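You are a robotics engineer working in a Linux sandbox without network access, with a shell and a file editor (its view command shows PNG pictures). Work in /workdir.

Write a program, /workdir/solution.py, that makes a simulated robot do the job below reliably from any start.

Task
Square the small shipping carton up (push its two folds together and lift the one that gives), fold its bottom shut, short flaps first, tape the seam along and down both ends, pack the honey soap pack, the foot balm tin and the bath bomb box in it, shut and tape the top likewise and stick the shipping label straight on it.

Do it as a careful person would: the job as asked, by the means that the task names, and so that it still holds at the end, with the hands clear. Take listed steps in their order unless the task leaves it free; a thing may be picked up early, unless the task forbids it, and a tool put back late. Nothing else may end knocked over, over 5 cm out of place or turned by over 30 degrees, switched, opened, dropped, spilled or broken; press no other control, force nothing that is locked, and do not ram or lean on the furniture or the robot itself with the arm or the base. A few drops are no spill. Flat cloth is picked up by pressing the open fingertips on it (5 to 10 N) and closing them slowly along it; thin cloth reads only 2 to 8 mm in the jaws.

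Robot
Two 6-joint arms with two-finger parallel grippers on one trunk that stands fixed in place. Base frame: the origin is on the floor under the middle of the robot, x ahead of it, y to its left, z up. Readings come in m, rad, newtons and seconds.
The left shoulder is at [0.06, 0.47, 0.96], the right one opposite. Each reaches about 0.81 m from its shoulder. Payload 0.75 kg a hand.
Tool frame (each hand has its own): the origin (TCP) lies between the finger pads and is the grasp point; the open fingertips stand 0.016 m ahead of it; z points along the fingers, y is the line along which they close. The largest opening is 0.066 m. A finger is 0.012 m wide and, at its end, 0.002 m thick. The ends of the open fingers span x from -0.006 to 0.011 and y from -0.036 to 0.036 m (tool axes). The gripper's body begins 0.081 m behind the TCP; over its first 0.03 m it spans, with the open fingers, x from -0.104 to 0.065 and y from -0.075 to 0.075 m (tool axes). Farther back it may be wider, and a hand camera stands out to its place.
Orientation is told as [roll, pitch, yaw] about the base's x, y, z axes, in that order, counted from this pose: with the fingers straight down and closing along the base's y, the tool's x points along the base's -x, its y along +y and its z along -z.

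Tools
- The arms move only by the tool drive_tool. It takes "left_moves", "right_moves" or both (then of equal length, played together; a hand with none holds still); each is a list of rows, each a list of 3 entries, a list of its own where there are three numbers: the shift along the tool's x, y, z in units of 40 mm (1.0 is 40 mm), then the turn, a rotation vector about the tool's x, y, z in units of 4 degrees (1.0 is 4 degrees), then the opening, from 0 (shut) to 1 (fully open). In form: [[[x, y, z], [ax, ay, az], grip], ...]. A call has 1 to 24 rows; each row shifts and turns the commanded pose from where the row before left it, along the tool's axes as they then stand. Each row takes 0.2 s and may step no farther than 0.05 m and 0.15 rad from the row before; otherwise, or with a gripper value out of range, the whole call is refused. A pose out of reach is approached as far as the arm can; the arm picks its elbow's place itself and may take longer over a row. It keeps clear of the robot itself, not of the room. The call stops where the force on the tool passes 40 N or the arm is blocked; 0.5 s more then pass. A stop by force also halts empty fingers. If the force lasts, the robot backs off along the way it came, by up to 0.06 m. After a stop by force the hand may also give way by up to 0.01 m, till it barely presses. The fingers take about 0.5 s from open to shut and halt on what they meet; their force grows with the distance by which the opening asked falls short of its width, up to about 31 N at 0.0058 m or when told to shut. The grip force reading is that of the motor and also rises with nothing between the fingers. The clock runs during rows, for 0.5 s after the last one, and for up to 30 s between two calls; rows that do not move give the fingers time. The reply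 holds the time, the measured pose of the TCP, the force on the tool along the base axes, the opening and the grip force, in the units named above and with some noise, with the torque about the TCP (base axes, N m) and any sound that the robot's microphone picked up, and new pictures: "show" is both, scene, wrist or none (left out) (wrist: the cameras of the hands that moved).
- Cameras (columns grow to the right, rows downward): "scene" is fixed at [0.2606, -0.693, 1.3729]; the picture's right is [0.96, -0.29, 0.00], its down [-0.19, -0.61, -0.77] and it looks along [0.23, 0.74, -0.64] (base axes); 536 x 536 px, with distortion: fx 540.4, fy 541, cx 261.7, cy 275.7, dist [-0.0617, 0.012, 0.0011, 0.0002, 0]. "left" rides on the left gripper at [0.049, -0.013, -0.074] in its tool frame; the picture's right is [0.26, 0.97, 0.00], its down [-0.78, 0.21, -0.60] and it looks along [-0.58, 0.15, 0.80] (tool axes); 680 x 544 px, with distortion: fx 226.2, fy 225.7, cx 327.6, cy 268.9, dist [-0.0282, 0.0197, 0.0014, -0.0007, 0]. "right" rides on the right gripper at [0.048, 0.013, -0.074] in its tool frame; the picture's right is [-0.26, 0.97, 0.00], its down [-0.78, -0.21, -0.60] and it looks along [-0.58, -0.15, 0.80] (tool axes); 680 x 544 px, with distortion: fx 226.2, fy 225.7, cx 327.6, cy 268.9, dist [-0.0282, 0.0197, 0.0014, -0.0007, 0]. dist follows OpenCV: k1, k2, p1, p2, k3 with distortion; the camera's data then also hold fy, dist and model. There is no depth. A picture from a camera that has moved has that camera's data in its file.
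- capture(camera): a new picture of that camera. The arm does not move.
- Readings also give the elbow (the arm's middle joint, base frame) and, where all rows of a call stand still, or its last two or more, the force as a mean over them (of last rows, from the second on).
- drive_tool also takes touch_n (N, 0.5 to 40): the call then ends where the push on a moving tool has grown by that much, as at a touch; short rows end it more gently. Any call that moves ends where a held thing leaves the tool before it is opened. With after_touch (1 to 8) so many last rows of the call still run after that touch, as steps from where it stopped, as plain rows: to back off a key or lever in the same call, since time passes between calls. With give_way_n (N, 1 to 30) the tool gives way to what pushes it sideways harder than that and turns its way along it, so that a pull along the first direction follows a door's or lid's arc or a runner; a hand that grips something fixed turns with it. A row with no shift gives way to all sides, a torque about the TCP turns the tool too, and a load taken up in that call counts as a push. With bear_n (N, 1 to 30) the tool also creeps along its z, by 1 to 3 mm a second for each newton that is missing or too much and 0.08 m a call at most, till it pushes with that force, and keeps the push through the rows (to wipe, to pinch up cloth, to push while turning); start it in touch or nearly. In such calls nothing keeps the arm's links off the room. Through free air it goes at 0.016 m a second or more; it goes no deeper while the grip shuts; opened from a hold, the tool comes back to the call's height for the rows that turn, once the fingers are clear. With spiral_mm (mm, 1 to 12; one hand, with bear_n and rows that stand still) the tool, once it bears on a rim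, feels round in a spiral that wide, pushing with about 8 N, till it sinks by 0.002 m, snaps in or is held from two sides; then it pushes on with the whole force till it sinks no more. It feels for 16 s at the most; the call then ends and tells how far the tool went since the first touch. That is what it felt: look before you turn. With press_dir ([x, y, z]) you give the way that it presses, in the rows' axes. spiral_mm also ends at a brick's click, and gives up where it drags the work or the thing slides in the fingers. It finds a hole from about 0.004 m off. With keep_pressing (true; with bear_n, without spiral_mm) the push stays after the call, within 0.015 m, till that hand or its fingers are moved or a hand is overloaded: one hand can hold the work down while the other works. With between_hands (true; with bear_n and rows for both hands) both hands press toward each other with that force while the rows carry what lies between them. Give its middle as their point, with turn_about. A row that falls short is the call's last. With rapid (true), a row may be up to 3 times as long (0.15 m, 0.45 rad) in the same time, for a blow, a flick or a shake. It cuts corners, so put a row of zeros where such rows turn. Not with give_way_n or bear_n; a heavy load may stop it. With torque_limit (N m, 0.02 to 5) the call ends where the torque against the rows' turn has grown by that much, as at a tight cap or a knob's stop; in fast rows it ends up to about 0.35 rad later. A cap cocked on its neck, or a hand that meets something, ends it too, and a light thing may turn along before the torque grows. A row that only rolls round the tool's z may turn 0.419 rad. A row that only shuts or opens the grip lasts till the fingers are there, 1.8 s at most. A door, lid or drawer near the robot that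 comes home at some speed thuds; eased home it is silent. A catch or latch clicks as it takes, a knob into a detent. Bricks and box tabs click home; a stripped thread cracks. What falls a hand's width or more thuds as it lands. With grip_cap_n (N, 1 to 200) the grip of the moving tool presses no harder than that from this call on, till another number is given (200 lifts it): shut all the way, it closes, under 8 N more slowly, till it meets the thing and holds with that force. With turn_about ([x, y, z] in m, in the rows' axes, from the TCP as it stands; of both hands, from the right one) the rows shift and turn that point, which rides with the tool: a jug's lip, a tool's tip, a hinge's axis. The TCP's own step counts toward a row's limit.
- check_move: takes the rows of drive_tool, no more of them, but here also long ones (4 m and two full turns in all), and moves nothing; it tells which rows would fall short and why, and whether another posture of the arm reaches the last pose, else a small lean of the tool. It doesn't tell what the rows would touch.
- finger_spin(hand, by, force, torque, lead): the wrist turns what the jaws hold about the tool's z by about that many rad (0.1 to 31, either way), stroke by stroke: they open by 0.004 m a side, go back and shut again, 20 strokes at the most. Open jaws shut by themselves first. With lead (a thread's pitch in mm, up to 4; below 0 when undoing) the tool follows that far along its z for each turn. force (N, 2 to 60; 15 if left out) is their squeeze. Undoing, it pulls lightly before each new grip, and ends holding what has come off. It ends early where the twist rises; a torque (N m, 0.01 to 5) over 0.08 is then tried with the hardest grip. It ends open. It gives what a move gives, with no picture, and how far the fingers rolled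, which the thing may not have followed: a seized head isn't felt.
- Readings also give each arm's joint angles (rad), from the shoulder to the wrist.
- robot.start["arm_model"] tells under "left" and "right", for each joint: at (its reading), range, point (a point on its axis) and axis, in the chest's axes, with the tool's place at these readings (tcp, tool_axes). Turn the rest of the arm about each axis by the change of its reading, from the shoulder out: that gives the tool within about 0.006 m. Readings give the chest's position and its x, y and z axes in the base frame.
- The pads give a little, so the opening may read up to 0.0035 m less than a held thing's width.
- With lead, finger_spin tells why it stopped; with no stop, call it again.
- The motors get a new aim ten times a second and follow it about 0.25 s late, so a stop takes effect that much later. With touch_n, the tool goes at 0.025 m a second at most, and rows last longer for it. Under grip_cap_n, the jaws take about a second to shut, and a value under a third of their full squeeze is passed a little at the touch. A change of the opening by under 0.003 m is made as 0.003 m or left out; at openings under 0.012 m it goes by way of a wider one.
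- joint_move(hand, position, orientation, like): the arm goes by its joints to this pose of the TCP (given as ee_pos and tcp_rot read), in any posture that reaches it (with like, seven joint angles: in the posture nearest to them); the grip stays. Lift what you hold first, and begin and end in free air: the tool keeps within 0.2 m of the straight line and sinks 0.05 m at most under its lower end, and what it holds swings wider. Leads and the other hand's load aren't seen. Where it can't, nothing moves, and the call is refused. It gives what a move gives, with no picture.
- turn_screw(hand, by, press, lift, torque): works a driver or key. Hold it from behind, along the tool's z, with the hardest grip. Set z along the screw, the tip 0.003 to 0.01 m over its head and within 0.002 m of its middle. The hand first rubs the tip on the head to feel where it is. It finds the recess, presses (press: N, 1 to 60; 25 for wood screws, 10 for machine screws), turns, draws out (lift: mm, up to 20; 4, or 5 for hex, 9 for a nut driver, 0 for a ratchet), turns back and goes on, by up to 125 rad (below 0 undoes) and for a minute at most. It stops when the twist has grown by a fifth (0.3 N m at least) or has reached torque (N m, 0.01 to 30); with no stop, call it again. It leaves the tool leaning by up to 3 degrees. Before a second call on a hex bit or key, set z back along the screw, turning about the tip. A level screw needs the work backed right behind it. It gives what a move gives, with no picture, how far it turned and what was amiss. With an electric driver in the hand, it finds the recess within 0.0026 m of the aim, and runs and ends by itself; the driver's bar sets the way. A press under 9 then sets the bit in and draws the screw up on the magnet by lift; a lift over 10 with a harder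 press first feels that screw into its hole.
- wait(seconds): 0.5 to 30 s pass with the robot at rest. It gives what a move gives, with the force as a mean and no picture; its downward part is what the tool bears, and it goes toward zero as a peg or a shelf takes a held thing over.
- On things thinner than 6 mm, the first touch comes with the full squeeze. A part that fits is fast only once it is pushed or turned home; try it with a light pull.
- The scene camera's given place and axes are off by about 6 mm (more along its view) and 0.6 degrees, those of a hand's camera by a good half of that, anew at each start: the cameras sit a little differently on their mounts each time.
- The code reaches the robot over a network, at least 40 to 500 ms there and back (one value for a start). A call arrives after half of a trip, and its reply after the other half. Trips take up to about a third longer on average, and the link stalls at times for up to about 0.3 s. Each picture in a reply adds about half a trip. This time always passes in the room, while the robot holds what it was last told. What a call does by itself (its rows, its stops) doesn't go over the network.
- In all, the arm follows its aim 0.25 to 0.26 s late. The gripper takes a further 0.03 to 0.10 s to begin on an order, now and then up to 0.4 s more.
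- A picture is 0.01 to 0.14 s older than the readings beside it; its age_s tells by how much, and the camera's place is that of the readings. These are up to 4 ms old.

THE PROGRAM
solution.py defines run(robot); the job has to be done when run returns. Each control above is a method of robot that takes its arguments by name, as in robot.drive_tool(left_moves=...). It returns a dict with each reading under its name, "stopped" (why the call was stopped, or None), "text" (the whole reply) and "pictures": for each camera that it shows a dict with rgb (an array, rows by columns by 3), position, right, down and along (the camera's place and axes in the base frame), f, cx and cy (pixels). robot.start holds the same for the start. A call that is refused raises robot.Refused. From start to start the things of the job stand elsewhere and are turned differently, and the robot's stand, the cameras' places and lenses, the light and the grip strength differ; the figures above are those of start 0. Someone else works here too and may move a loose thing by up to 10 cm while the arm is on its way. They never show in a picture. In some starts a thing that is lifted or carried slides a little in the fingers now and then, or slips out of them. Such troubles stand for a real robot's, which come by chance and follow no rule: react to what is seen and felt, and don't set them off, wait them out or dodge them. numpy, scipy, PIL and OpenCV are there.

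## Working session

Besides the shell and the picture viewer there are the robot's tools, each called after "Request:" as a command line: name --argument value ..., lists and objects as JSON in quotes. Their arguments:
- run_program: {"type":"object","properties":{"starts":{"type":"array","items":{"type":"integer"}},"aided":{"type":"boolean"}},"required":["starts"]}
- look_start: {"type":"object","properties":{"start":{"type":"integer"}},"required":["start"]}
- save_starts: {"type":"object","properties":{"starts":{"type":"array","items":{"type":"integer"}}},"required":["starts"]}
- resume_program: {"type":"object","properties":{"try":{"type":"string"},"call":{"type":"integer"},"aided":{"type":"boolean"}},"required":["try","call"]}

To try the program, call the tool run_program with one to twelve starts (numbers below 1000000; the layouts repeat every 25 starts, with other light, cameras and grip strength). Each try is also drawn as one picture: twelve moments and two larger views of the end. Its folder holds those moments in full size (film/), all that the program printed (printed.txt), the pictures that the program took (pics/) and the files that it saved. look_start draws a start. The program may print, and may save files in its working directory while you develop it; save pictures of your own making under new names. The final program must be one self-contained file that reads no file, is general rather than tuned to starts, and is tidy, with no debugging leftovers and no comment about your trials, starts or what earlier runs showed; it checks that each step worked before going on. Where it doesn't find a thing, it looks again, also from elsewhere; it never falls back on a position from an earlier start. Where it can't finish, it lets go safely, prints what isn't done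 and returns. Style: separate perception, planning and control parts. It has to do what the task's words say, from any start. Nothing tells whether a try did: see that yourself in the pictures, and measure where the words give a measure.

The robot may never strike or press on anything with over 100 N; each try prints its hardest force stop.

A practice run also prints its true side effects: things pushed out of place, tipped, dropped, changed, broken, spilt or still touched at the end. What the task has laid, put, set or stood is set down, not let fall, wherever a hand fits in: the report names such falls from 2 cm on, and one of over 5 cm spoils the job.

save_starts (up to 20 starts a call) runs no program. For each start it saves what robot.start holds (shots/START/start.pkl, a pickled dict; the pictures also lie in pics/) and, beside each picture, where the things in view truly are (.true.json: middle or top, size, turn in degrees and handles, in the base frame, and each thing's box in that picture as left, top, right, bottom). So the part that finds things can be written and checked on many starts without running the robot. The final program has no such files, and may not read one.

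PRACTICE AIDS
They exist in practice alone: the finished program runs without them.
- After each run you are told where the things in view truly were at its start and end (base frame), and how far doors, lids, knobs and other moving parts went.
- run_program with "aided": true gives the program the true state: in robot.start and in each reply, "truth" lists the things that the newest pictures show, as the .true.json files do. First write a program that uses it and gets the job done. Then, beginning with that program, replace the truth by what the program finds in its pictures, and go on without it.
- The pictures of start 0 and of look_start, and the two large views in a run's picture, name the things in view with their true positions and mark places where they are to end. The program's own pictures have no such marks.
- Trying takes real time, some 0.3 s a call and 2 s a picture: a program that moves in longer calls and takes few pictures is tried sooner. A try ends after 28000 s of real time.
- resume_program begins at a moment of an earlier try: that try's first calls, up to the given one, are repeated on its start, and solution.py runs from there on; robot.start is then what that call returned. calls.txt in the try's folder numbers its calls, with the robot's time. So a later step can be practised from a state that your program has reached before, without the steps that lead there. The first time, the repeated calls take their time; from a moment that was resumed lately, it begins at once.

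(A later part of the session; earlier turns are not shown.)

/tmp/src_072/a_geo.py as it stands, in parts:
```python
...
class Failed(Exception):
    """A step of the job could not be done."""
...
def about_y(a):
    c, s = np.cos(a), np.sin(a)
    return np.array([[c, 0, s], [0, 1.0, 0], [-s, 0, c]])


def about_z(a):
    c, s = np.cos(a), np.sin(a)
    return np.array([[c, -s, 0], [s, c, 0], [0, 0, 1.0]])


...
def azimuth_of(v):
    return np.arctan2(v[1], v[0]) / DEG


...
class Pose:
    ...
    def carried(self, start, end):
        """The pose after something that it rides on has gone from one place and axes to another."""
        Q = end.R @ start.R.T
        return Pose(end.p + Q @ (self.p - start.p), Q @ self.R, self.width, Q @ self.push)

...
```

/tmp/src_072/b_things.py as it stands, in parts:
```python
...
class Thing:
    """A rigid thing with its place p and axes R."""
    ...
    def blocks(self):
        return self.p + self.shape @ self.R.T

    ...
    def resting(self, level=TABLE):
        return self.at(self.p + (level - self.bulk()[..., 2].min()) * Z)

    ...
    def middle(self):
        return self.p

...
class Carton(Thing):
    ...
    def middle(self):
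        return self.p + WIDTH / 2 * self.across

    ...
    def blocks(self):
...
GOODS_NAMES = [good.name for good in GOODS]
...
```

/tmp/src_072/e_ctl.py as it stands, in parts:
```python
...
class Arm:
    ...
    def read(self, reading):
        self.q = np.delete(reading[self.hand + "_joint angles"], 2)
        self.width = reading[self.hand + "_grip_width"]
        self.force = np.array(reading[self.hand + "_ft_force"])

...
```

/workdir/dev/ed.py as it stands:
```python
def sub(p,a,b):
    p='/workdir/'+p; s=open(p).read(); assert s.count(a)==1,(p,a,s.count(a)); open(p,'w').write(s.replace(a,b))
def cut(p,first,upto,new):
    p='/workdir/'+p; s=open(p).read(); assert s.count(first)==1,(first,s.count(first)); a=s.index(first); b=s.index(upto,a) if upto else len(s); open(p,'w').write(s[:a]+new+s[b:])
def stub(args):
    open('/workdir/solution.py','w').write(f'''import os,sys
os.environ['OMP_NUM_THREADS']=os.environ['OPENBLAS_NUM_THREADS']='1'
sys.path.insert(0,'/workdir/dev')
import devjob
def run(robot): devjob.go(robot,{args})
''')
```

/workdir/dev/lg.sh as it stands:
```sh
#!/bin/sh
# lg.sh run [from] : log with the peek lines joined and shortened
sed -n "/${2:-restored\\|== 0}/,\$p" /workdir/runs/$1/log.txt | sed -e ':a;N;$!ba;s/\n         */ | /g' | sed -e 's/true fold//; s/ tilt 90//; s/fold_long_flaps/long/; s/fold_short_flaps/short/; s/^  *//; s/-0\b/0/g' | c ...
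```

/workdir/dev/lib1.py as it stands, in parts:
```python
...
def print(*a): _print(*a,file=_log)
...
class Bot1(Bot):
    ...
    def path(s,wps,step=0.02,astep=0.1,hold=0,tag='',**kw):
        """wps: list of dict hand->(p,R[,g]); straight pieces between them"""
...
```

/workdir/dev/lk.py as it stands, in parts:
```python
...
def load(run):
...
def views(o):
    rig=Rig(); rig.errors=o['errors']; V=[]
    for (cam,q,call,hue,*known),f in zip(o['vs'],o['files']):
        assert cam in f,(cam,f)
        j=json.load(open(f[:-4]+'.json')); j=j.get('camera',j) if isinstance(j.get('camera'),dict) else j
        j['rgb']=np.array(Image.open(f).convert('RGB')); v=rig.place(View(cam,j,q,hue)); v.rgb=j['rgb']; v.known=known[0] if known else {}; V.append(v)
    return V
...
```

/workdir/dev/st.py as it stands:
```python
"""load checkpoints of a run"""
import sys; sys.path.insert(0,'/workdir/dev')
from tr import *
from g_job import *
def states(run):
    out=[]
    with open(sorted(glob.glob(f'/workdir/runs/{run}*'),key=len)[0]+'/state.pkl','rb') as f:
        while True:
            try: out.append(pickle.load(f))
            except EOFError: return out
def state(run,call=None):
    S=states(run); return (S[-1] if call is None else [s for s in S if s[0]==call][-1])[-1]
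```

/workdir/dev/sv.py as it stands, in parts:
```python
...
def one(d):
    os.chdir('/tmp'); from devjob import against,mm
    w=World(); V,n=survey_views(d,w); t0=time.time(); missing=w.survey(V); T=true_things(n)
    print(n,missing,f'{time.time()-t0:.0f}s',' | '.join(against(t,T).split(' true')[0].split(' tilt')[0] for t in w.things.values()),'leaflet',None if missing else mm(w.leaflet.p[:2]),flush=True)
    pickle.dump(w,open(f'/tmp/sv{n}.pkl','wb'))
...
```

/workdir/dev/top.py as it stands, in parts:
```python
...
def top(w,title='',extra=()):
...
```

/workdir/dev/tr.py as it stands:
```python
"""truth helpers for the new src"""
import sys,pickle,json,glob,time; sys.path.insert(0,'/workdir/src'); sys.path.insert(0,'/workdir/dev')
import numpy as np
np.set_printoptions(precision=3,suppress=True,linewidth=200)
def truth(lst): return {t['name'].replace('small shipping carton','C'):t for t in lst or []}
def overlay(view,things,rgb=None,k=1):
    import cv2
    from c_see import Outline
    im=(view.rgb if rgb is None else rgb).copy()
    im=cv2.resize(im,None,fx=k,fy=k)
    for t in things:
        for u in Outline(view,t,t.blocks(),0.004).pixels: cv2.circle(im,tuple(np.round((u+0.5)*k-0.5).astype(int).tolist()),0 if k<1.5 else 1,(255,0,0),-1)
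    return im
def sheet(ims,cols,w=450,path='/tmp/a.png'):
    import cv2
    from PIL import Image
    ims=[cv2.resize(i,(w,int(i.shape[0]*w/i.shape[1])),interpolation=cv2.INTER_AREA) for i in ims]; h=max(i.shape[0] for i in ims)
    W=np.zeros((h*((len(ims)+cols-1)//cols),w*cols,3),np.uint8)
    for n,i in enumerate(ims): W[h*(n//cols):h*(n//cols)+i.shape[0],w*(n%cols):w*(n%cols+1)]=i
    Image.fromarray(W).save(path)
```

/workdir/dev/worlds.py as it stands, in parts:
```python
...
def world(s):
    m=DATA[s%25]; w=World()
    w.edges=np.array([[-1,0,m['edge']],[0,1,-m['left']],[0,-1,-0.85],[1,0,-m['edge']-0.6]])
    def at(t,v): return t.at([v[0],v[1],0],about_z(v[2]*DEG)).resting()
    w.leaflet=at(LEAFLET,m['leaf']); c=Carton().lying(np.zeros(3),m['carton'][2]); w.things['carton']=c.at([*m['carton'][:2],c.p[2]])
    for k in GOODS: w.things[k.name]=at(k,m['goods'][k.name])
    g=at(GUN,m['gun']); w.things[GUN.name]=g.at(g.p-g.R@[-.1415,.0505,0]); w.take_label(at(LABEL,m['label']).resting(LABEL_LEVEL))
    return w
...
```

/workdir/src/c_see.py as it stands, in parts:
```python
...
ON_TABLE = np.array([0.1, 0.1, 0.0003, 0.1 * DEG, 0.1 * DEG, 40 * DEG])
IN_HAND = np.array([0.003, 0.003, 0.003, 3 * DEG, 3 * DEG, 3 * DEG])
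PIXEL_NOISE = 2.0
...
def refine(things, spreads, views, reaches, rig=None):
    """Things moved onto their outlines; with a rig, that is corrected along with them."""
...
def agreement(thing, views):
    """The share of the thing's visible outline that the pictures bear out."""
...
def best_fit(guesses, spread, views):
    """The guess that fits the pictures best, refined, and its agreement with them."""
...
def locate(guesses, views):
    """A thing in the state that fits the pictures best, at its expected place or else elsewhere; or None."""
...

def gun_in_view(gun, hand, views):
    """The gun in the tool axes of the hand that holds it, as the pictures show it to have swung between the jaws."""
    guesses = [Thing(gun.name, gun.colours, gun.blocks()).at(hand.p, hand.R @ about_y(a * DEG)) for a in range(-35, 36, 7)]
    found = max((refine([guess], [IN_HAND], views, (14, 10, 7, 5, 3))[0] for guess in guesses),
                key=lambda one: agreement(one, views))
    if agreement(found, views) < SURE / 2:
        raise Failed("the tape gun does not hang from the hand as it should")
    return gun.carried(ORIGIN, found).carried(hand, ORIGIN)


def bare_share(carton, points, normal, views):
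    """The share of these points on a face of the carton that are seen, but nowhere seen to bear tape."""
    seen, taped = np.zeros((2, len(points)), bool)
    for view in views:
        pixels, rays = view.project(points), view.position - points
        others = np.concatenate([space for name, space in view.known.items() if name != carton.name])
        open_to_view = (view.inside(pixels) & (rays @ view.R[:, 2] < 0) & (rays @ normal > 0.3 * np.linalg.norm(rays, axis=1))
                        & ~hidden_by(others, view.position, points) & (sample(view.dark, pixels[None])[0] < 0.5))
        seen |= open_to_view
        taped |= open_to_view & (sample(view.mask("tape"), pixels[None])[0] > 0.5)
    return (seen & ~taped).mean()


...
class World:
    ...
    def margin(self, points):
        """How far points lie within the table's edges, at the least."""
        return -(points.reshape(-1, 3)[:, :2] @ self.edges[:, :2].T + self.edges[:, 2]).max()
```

```bash
cd /workdir && export OMP_NUM_THREADS=1 && PYTHONPATH=dev python3 - <<'E'
from ed import *
p='src/c_see.py'
sub(p,"IN_HAND = np.array([0.003, 0.003, 0.003, 3 * DEG, 3 * DEG, 3 * DEG])","IN_JAWS = np.array([0.003, 0.001, 0.003, 0.05 * DEG, 5 * DEG, 0.05 * DEG])")
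cut(p,"def gun_in_view(","def bare_share",'''def gun_in_view(gun, hand, views):
    """The gun in the tool axes of the hand that holds it, as the pictures show it to have swung between the jaws."""
    hanging = Thing(gun.name, gun.colours, gun.blocks())
    hanging.step_axes = hand.R
    guesses = [hanging.at(hand.p, hand.R @ about_y(a * DEG)) for a in range(-28, 29, 7)]
    found = max((refine([guess], [IN_JAWS], views, (14, 10, 7, 5, 3))[0] for guess in guesses),
                key=lambda one: agreement(one, views))
    if agreement(found, views) < 0.25:
        raise Failed("the tape gun does not hang from the hand as it should")
    return gun.carried(ORIGIN, found).carried(hand, ORIGIN)


''')
E
cat dev/top.py | head -40; cat dev/why.py | head -40; cat dev/worlds.py; python3 - <<'E'
import sys; sys.path.insert(0,'/workdir/dev')
from worlds import world
from g_job import *
for n in range(25):
    w=world(n); T=w.things
    f=lambda t:f"({t.middle[0]*100:.0f},{t.middle[1]*100:.0f},{azimuth_of(t.R[:,0]):.0f})"
    print(n,'edge %.2f'%-w.margin(np.array([0.0,-0.1,0])),'C',f(w.carton),'L',f(T['label']),'gun',f(T['tape gun']),'goods',*(f(T[k]) for k in GOODS_NAMES),'leaf',(w.leaflet.p[:2]*100).round())
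E
```

```text
"""top view drawings"""
import sys; sys.path.insert(0,'/workdir/dev')
from worlds import *
K=420
def px(p): return np.stack([(0.55-p[...,1])*K,(0.95-p[...,0])*K],-1)
def draw(im,blocks,col,fill=False):
    for b in blocks:
        h=cv2.convexHull(px(b).astype(np.int32))
        cv2.fillConvexPoly(im,h,col) if fill else cv2.polylines(im,[h],True,col,1)
def top(w,title='',extra=()):
    im=np.full((int(0.85*K),int(1.3*K),3),255,np.uint8)
    yy,xx=np.meshgrid(0.55-np.arange(im.shape[1])/K,0.95-np.arange(im.shape[0])/K)
    im[(np.stack([xx,yy],-1)@w.edges[:,:2].T+w.edges[:,2]).max(-1)<0]=(215,235,215)
    draw(im,TRUNK,(90,90,90),True)
    for h in HANDS: cv2.circle(im,tuple(px(SHOULDER[h]).astype(int).tolist()),int(0.6*K),(170,170,170),1)
    draw(im,w.leaflet.blocks(),(230,200,200),True); draw(im,w.feeder.blocks(),(60,60,60),True)
    for n,t in w.things.items():
        if n=='carton': draw(im,t.blocks(),(150,100,40))
        else: draw(im,t.bulk(),{'h':(230,200,0),'b':(160,60,200),'f':(0,160,80),'l':(250,250,250),'t':(40,80,220)}[n[0]],True)
    for b,c in extra: draw(im,b,c)
    cv2.putText(im,title,(5,20),0,0.7,(0,0,0),2)
    return im
if __name__=='__main__':
    sheet([top(world(s),str(s)) for s in range(25)],5,380)
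"""which constraint binds"""
import sys; sys.path.insert(0,'/workdir/dev')
from top import *
from d_plan import *
NAMES=['rail','cube','block','mount','wrist','fore']
def why(P,hand,way,near=NOTHING,held=NOTHING,tag=''):
    L=P.linkage[hand]; sl=[L.slack(p) for p in way]
    if min(sl)<0: print(tag,hand,'slack',(np.array(sl)*1e3).round()); return
    for qs in np.unwrap([L.postures(p) for p in way],axis=0).swapaxes(0,1):
        lim=np.minimum(qs-JOINT_MIN,JOINT_MAX-qs).min(0)
        if lim.min()<-0.3: print(tag,hand,'  limits q%d %.0f'%(lim.argmin()+1,lim.min()/DEG)); continue
        B=np.array([body_blocks(L,q) for q in qs]); C=np.array([[clearance(b[None],np.concatenate([near,TABLE_TOP])) for b in bb] for bb in B]); i,j=np.unravel_index(C.argmin(),C.shape)
        A=np.concatenate([B.reshape(-1,8,3)]+[np.concatenate([finger_blocks(p),p.p+held@p.R.T]) for p in way])
        print(tag,hand,f'slack {min(sl)*1e3:.0f} leeway {leeway(qs)*1e3:.0f} (lim q{lim.argmin()+1} {lim.min()/DEG:.0f}, q5 {qs[:,4].min()/DEG:.0f}..{qs[:,4].max()/DEG:.0f} q4 {qs[:,3].min()/DEG:.0f}..{qs[:,3].max()/DEG:.0f} q6 {qs[:,5].min()/DEG:.0f}..{qs[:,5].max()/DEG:.0f}) near {C.min()*1e3:.0f} {NAMES[j]}@{i}/{len(way)} trunk {clearance(A,TRUNK)*1e3:.0f} leaflet {clearance(A,P.world.leaflet.blocks())*1e3:.0f} feeder {clearance(A,P.world.feeder.blocks())*1e3:.0f}')
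def closing(P,c):
    shut=c.folded(range(4),90)
    for w in hold_ways(shut): why(P,'left',w,shut.blocks(),tag='hold')
    for w in hook_ways(c,FAR): why(P,'right',w,c.folded(FAR,170).blocks(),tag='hookF')
    for w in hook_ways(c,NEAR): why(P,'left',w,c.folded([NEAR,FAR],[170,90]).blocks(),tag='hookN')
    g=gun_in_hand(); why(P,'right',sum(tape_ways(shut,g),[]),shut.blocks(),g.bulk(),'tape')
    for w in steady_ways(shut): why(P,'left',w,shut.blocks(),tag='steady')
    for w in fork_ways(c,LEFT,0): why(P,'left',w,shut.blocks(),tag='forkL')
    for w in fork_ways(c,RIGHT,0): why(P,'right',w,shut.blocks(),tag='forkR')
BOTTOM=Carton().bent(0,90); TOP=Carton().bent(0,90).bent([5,6,7,8],90).folded([0,1],-35)
if __name__=='__main__':
    s,x,y,az=map(float,sys.argv[1:5]); P=Planner(world(int(s)))
    closing(P,(TOP if sys.argv[5:] else BOTTOM).standing(np.array([x,y]),az))
"""approximate true worlds of the 25 layouts, for planning tests"""
import sys,os; sys.path.insert(0,'/workdir/dev')
from tr import *
from c_see import *
from layouts import layout
GUNS={0:(.593,-.473,-11),1:(.478,-.603,5),2:(.479,-.553,5),5:(.452,-.631,-1),9:(.563,-.517,-4),11:(.496,-.566,20),18:(.493,-.626,-2),22:(.411,-.633,22)}
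def measure(s):
    st=pickle.load(open(f'/workdir/shots/{s}/start.pkl','rb')); T=layout(s)
    v=Rig().place(View('scene',st['pictures']['scene']))
    cells=np.stack(np.meshgrid(np.arange(0.1,1.0,0.01),np.arange(-1.0,0.8,0.01),[TABLE]),-1)[:,:,0]
    t=cv2.morphologyEx(seen_on_table([v],cells,'table')[0].astype(np.uint8),cv2.MORPH_OPEN,disc(1))>0
    P=cells[t]; edge=np.percentile(P[np.abs(P[:,1]+0.1)<0.35][:,0],0.5); left=np.percentile(P[:,1],99.7)
    if 'leaflet' in T: c=T['leaflet']['centre']; leaf=(c[0]-0.024,c[1],T['leaflet']['yaw']+90)
    else:
        W=cells[largest_patch(seen_on_table([v],cells,'white')[0]&(cells[...,0]<edge+0.6)&(cells[...,0]>edge+0.25)&(np.abs(cells[...,1]+0.25)<0.45))]
        foot=W[W[:,0]<W[:,0].min()+0.08]
        l=refine([LEAFLET.at([foot[:,0].mean()+0.03,foot[:,1].mean(),TABLE])],[ON_TABLE/(2,2,1,1,1,4)],[v],(24,14,8,5))[0]; leaf=(l.p[0],l.p[1],azimuth_of(l.R[:,0]))
    g=T.get('blue tape gun'); gun=(g['centre'][0],g['centre'][1],g['yaw']) if g else GUNS.get(s,(edge+0.25,-0.57,0))
    i=T['C inside']; d=heading(i['yaw']); c=np.array(i['top'])+0.0445*cross(Z,d)
    return dict(edge=edge,left=left,leaf=leaf,gun=gun,carton=(c[0],c[1],i['yaw']),label=(*T['shipping label']['centre'][:2],T['shipping label']['yaw']+90),goods={k.name:(*T[k.name]['centre'][:2],T[k.name]['yaw']) for k in GOODS})
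F='/workdir/dev/worlds.pkl'
if not os.path.exists(F): pickle.dump([measure(s) for s in range(25)],open(F,'wb'))
DATA=pickle.load(open(F,'rb'))
def world(s):
    m=DATA[s%25]; w=World()
    w.edges=np.array([[-1,0,m['edge']],[0,1,-m['left']],[0,-1,-0.85],[1,0,-m['edge']-0.6]])
    def at(t,v): return t.at([v[0],v[1],0],about_z(v[2]*DEG)).resting()
    w.leaflet=at(LEAFLET,m['leaf']); c=Carton().lying(np.zeros(3),m['carton'][2]); w.things['carton']=c.at([*m['carton'][:2],c.p[2]])
    for k in GOODS: w.things[k.name]=at(k,m['goods'][k.name])
    g=at(GUN,m['gun']); w.things[GUN.name]=g.at(g.p-g.R@[-.1415,.0505,0]); w.take_label(at(LABEL,m['label']).resting(LABEL_LEVEL))
    return w
if __name__=='__main__':
    for s,m in enumerate(DATA): print(s,'edge %.2f left %.2f'%(m['edge'],m['left']),'leaf',np.round(m['leaf'],2),'label',np.round(m['label'],2),'gun',np.round(m['gun'],2))
0 edge 0.33 C (48,-14,-96) L (62,24,-8) gun (72,-55,-11) goods (42,13,-180) (59,11,-70) (51,26,99) leaf [78. -6.]
1 edge 0.28 C (45,-30,-107) L (58,8,0) gun (62,-64,5) goods (48,14,-164) (45,1,46) (36,8,100) leaf [ 80. -29.]
2 edge 0.27 C (44,-22,-90) L (58,12,0) gun (62,-59,5) goods (46,18,15) (43,9,-16) (33,10,121) leaf [ 80. -22.]
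3 edge 0.28 C (49,-24,-86) L (64,10,27) gun (64,-62,-4) goods (43,17,175) (31,3,12) (42,2,128) leaf [ 78. -29.]
4 edge 0.34 C (45,-25,-83) L (56,11,-12) gun (70,-63,5) goods (43,20,27) (61,-6,176) (45,2,-149) leaf [ 84. -40.]
5 edge 0.23 C (39,-32,-110) L (57,5,-17) gun (59,-68,-1) goods (48,-8,-1) (42,12,-98) (36,-3,17) leaf [ 73. -43.]
6 edge 0.27 C (42,-32,-65) L (60,6,-9) gun (63,-65,-2) goods (40,12,-91) (58,-13,-105) (40,-6,-100) leaf [ 78. -38.]
7 edge 0.27 C (40,-31,-84) L (57,9,3) gun (63,-64,-12) goods (35,-1,-73) (44,14,-98) (45,4,22) leaf [ 80. -24.]
8 edge 0.29 C (43,-29,-99) L (58,12,3) gun (76,-66,4) goods (46,15,117) (53,-2,-78) (34,0,-60) leaf [ 76. -16.]
9 edge 0.33 C (48,-23,-112) L (60,8,22) gun (70,-58,-4) goods (46,25,117) (48,4,-75) (56,24,146) leaf [ 81. -19.]
10 edge 0.18 C (37,-28,-77) L (50,5,-3) gun (57,-66,7) goods (28,10,72) (55,-17,134) (39,11,51) leaf [ 68. -28.]
11 edge 0.20 C (34,-21,-69) L (54,13,3) gun (65,-57,20) goods (30,19,66) (41,6,78) (40,17,129) leaf [ 64. -22.]
12 edge 0.29 C (44,-22,-90) L (58,12,0) gun (68,-62,0) goods (38,11,3) (34,3,69) (37,18,-86) leaf [ 81. -22.]
13 edge 0.27 C (42,-23,-101) L (54,21,-3) gun (66,-62,0) goods (40,27,-20) (38,4,147) (48,6,40) leaf [ 66. -20.]
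14 edge 0.23 C (33,-25,-91) L (55,10,18) gun (63,-57,5) goods (34,20,47) (53,-3,-90) (36,2,-120) leaf [ 70. -23.]
15 edge 0.29 C (50,-23,-95) L (58,12,0) gun (68,-62,0) goods (47,20,155) (49,4,83) (32,9,85) leaf [ 80. -23.]
16 edge 0.28 C (40,-25,-75) L (56,20,-36) gun (65,-48,20) goods (38,15,56) (40,2,31) (57,-16,-1) leaf [ 83. -22.]
17 edge 0.24 C (36,-15,-105) L (53,17,-1) gun (63,-62,0) goods (41,22,-53) (56,6,4) (28,13,-89) leaf [72. -7.]
18 edge 0.28 C (52,-30,-23) L (57,-2,-11) gun (63,-68,-2) goods (42,13,119) (37,-6,-134) (38,4,95) leaf [ 82. -24.]
19 edge 0.23 C (40,-23,-103) L (54,6,-14) gun (62,-62,0) goods (43,23,-160) (28,18,-169) (35,8,51) leaf [ 75. -22.]
20 edge 0.34 C (48,-21,-91) L (64,17,-4) gun (73,-62,0) goods (51,23,-38) (50,9,97) (41,11,-94) leaf [ 88. -19.]
21 edge 0.37 C (51,-16,-72) L (62,24,10) gun (76,-62,0) goods (49,23,92) (58,12,-29) (45,12,-85) leaf [ 79. -12.]
22 edge 0.19 C (38,-32,-73) L (53,0,-3) gun (56,-63,22) goods (30,17,-173) (42,16,135) (33,1,-98) leaf [ 64. -29.]
23 edge 0.19 C (29,-34,-90) L (51,-9,13) gun (58,-60,8) goods (32,6,82) (44,11,151) (42,-8,15) leaf [ 69. -31.]
24 edge 0.34 C (49,-17,-90) L (64,18,0) gun (73,-62,0) goods (47,21,178) (47,29,-18) (58,7,89) leaf [ 86. -16.]
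```

```bash
cd /workdir && export OMP_NUM_THREADS=1 && sh dev/lg.sh 072_start13 "== 0" 200 | grep -v "let_go\|free_hands" | cut -c1-200 | tail -42; cat > /tmp/k15.py <<'E'
import sys; sys.path.insert(0,'/workdir/dev')
from st import *
from top import top,sheet
S=states('072_start13'); a=S[0][-1]; b=S[-1][-1]
sheet([top(a['world'],'first'),top(b['world'],'last')],2,560)
E
python3 /tmp/k15.py
```

```text
== 0 find the things #0 t0 cpu0
carton [418 -237 748] az-101.2 [1 1 -1 0 1] err[-3 -5 1]~1  2.0 [0 0 ? 0] [0 0 ? 0] yaw ? tilt ?
honey soa [394 265 754] -21 err[-1 -4 0] yaw -20.0 tilt 0
bath bomb [482 56 761] -50 err[-3 -5 0] yaw 40.0 tilt 0
label [533 208 815] -4 err[-2 -4 0] yaw -93.0 tilt 0
foot balm [380 35 755] -3 err[-3 -4 -1] yaw 147.0 tilt 0
tape gun [464 -530 769] 8
edge 0.27 leaflet [659 -203 740] offsets [0.   0.1  0.3  1.4 -1.   1.6  0.7  0.   0.2 -3.1  1.5 -1.8] seal [415 -20] -55 pack [380 25] -60
== 1 make room #65 t96 cpu16
confirm #71 t114 honey soa [394 266 754] -21 err[-1 -3 0] yaw -20.0 tilt 0 agree 0.91 0s
ready for take #73 left room 12 to [495 425 756] 174
take:155 #74 L[393 266 769] lag[0 0 -1] a0.6 w66.1 F[1 0 1]
take:156 #75 L[391 267 766] lag[3 -1 2] a0.7 w49.3 F[0 0 0]
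move_good:174 #76 L[496 425 827] lag[-1 0 1] a0.6 w49.3 F[-3 0 -1]
move_good:177 #78 L[494 426 770] lag[1 -1 0] a0.6 w49.3 F[0 0 0]
move_good:179 #80 L[495 426 848] lag[0 -1 0] a0.4 w55.1 F[-1 0 -2]
locate #89 t163 honey soa [499 426 754] 174 err[1 -4 0] yaw -6.0 tilt 0 agree 0.94 0s
confirm #99 t213 bath bomb [482 57 761] -50 err[-3 -4 0] yaw 40.0 tilt 0 agree 0.81 0s
ready for take #102 left room 1 to [395 400 763] -102
take:155 #103 L[481 57 782] lag[1 -1 1] a0.6 w66.1 F[-1 1 2]
take:156 #104 L[481 57 781] lag[1 -1 2] a0.5 w51.0 F[1 -1 6]
move_good:174 #106 L[396 400 843] lag[-1 0 0] a0.5 w51.0 F[2 0 -2]
move_good:177 #107 L[395 401 785] lag[0 -1 0] a0.4 w51.0 F[0 0 0]
move_good:179 #109 L[395 400 863] lag[0 0 0] a0.3 w59.2 F[1 0 -1]
locate #117 t249 bath bomb [394 402 761] -101 err[-1 -3 0] yaw 169.0 tilt 0 agree 0.92 0s
confirm #125 t273 foot balm [380 35 755] -3 err[-3 -4 -1] yaw 147.0 tilt 0 agree 0.82 0s
ready for take #128 left room 11 to [470 325 758] 161
take:155 #129 L[378 36 771] lag[1 0 0] a0.3 w66.1 F[0 0 1]
take:156 #130 L[379 35 771] lag[1 0 0] a0.1 w53.1 F[2 0 7]
move_good:174 #131 L[472 326 833] lag[-2 -1 -1] a0.4 w53.1 F[2 0 -1]
move_good:177 #132 L[470 326 774] lag[0 -1 0] a0.4 w53.1 F[1 0 -2]
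move_good:179 #134 L[471 326 852] lag[-1 -1 0] a0.3 w60.0 F[0 0 -1]
locate #142 t310 foot balm [470 326 756] 163 err[-2 -4 0] yaw 160.0 tilt 0 agree 0.82 0s
== 2 square the carton up #142 t310 cpu94
!! FAILED the work is out of reach make_way:128 < ready:137 < ready:102 < bring:245 < square_up:24 #142
locate #155 t341 carton [418 -238 746] az-101.0 [0 1 0 -1 2] err[-3 -5 0]~3  2.0 [0 0 0 0] [0 0 ? 0] yaw -101.0 tilt 0 agree 0.92 0s
!! FAILED the work is out of reach make_way:128 < ready:137 < ready:102 < bring:245 < square_up:24 #155
== end #155 t341 cpu110
```

View /tmp/a.png

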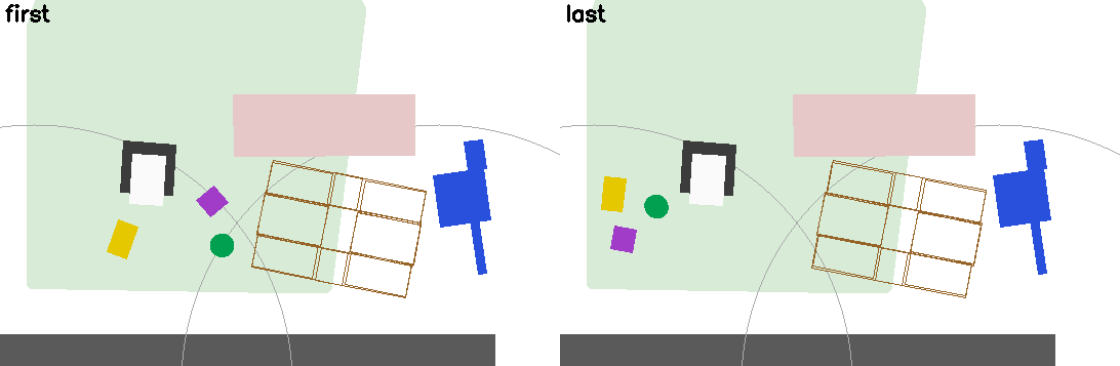

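```bash
cd /workdir && grep -h "STOP" runs/07[0-2]*/log.txt | cut -c1-130; cat dev/mock.py
```

```text
      STOP stopped in row 2 (right hand): the held thing left the tool; the commanded pose is now the #537 left[506 7 917] F[-1 3 
      STOP stopped in row 5 (right hand): the force on the tool passed its limit at 40 N (the reading #242 left[431 -32 759] F[3 -
      STOP stopped in row 7 (right hand): the held thing left the tool; the commanded pose is now the #1182 left[462 55 886] F[0 -
      STOP stopped in row 16 (right hand): the force on the tool passed its limit at 46 N (the readin #1190 left[474 73 936] F[-1 
      STOP stopped in row 24 (right hand): the held thing left the tool; the commanded pose is now th #623 left[418 -12 1166] F[-1
"""kinematic stand-in for the robot: no physics, start pictures only"""
import sys,pickle; sys.path.insert(0,'/workdir/dev')
from tr import *
from e_ctl import *
class Mock:
    class Refused(Exception): pass
    def __init__(s,start):
        s.start=pickle.load(open(f'/workdir/shots/{start%25}/start.pkl','rb')); s.t=0; s.calls=0; s.pics=0
        s.q={h:np.delete(s.start[h+'_joint angles'],2) for h in HANDS}; s.w={h:OPEN for h in HANDS}; s.L={h:Linkage(h) for h in HANDS}
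        s.cmd={h:s.L[h].forward(s.q[h]) for h in HANDS}; s.control=None
    def reply(s):
        r={'stopped':None,'text':'','time':s.t}; s.calls+=1
        for h in HANDS:
            q=s.control.arm[h].aim if s.control else s.q[h]
            r[h+'_joint angles']=np.insert(q,2,0).tolist(); r[h+'_grip_width']=s.w[h]; r[h+'_ft_force']=[0,0,0]; r[h+'_grasp_force']=0
        return r
    def drive_tool(s,**k):
        n={len(k[h+'_moves']) for h in HANDS if h+'_moves' in k}; assert len(n)==1 and 1<=min(n)<=24,n
        for h in HANDS:
            for sh,tw,g in k.get(h+'_moves',[]):
                assert np.linalg.norm(sh)*0.04<=0.05 and np.linalg.norm(tw)*4*DEG<=0.15 and 0<=g<=1
                c=s.cmd[h]; s.cmd[h]=c=Pose(c.p+c.R@np.array(sh)*0.04,c.R@turn(np.array(tw)*4*DEG)); s.w[h]=g*OPEN
                q=s.L[h].nearest(c,s.q[h])
                if q is None: print('   mock: command out of reach',h,c.p)
                else: s.q[h]=q
        s.t+=0.2*min(n)+0.8; return s.reply()
    def joint_move(s,hand,position,orientation,like):
        s.q[hand]=np.delete(like,2); s.cmd[hand]=s.L[hand].forward(s.q[hand]); s.t+=2.5; return s.reply()
    def wait(s,seconds): s.t+=seconds; return s.reply()
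    def capture(s,camera): s.pics+=1; return {'pictures':s.start['pictures']}
```

```bash
cd /workdir && export OMP_NUM_THREADS=1 && cat > /tmp/k16.py <<'E'
import sys,re; sys.path.insert(0,'/workdir/dev')
from lk import *
ims=[]
for s in (0,2,12,18):
    L=load(f'072_start{s}'); text=open(f'/workdir/runs/072_start{s}/log.txt').read(); part=text[text.index('== 8'):text.index('== 9')]
    goals=re.findall(r'ready for take #(\d+) \w+ room \S+ to \[(\S+) (\S+) (\S+)\] (\S+)',part)
    for (n,x,y,z,az),kind in zip(goals[-3:],GOODS):
        o=[o for o in L if o['name']=='locate' and o['call']>int(n) and o['args'][0][0].name=='carton'][0]; V=views(o)
        g=kind.at(np.array([x,y,z],float)/1e3,about_z(float(az)*DEG)).resting(TABLE+2*CARD); T=o['truth'].get(kind.name)
        r,share=best_fit([g],ON_TABLE/10,V); t0=time.time(); f=locate([g],V)
        print(s,kind.name,'goal',(g.p*1e3).round(),'true',T and (np.array(T['centre'])*1e3).round(),T and T['tilt'],'fit',((r.p-g.p)*1e3).round(),f'{share:.2f}','each',[round(agreement(r,[v]),2) for v in V],'locate',f and ((f.p-g.p)*1e3).round(),f'{time.time()-t0:.0f}s',flush=True)
        if s==0: ims+=[overlay(v,[r]) for v in V]
sheet(ims,3,420)
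E
python3 /tmp/k16.py
```

```text
0 honey soap pack goal [409.  10. 761.] true [414.  13. 763.] 11 fit [3. 2. 0.] 0.50 each [np.float64(0.5), np.float64(0.19), np.float64(0.57)] locate None 0s
0 foot balm tin goal [374.  59. 762.] true [383.  56. 764.] 11 fit [-1. -6. -0.] 0.40 each [np.float64(0.11), np.float64(0.0), np.float64(0.54)] locate None 0s
0 bath bomb box goal [435.  86. 768.] true [441.  85. 768.] 7 fit [2. 1. 0.] 0.58 each [np.float64(0.37), np.float64(0.42), np.float64(0.58)] locate None 0s
2 honey soap pack goal [361.  44. 761.] true [361.  44. 761.] 7 fit [-0. -0.  0.] 0.76 each [np.float64(0.0), 0.0, np.float64(0.76)] locate [-1. -0.  0.] 0s
2 foot balm tin goal [399.  -3. 762.] true [400.  -3. 763.] 9 fit [-6.  2. -0.] 0.76 each [np.float64(0.68), np.float64(0.64), np.float64(0.36)] locate [-5.  1.  0.] 1s
2 bath bomb box goal [444.  45. 768.] true [444.  44. 768.] 7 fit [ 2. -1.  0.] 0.58 each [np.float64(0.44), np.float64(0.56), np.float64(0.43)] locate None 0s
12 honey soap pack goal [340.  33. 761.] true [344.  32. 761.] 7 fit [ 2.  0. -0.] 0.84 each [np.float64(0.67), 0.0, np.float64(0.76)] locate [ 2.  0. -0.] 0s
12 foot balm tin goal [365. -22. 762.] true [371. -23. 763.] 8 fit [-3.  0. -0.] 0.85 each [np.float64(0.74), np.float64(0.71), np.float64(0.54)] locate [-3. -1. -0.] 0s
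12 bath bomb box goal [421.  13. 768.] true [425.  11. 768.] 7 fit [1. 2. 0.] 0.79 each [np.float64(0.64), np.float64(0.69), np.float64(0.61)] locate [1. 2. 0.] 0s
18 honey soap pack goal [330.  33. 761.] true [329.  31. 761.] 8 fit [-3.  4.  0.] 0.74 each [np.float64(0.55), 0.0, np.float64(0.76)] locate [-3.  5.  0.] 0s
18 foot balm tin goal [352. -23. 762.] true [355. -25. 763.] 9 fit [-5. -2. -0.] 0.76 each [np.float64(0.61), np.float64(0.69), np.float64(0.53)] locate [-5. -2. -0.] 0s
18 bath bomb box goal [410.   9. 768.] true [410.   5. 768.] 6 fit [-3.  1.  0.] 0.80 each [np.float64(0.8), np.float64(0.62), np.float64(0.55)] locate [-3.  1.  0.] 0s
```

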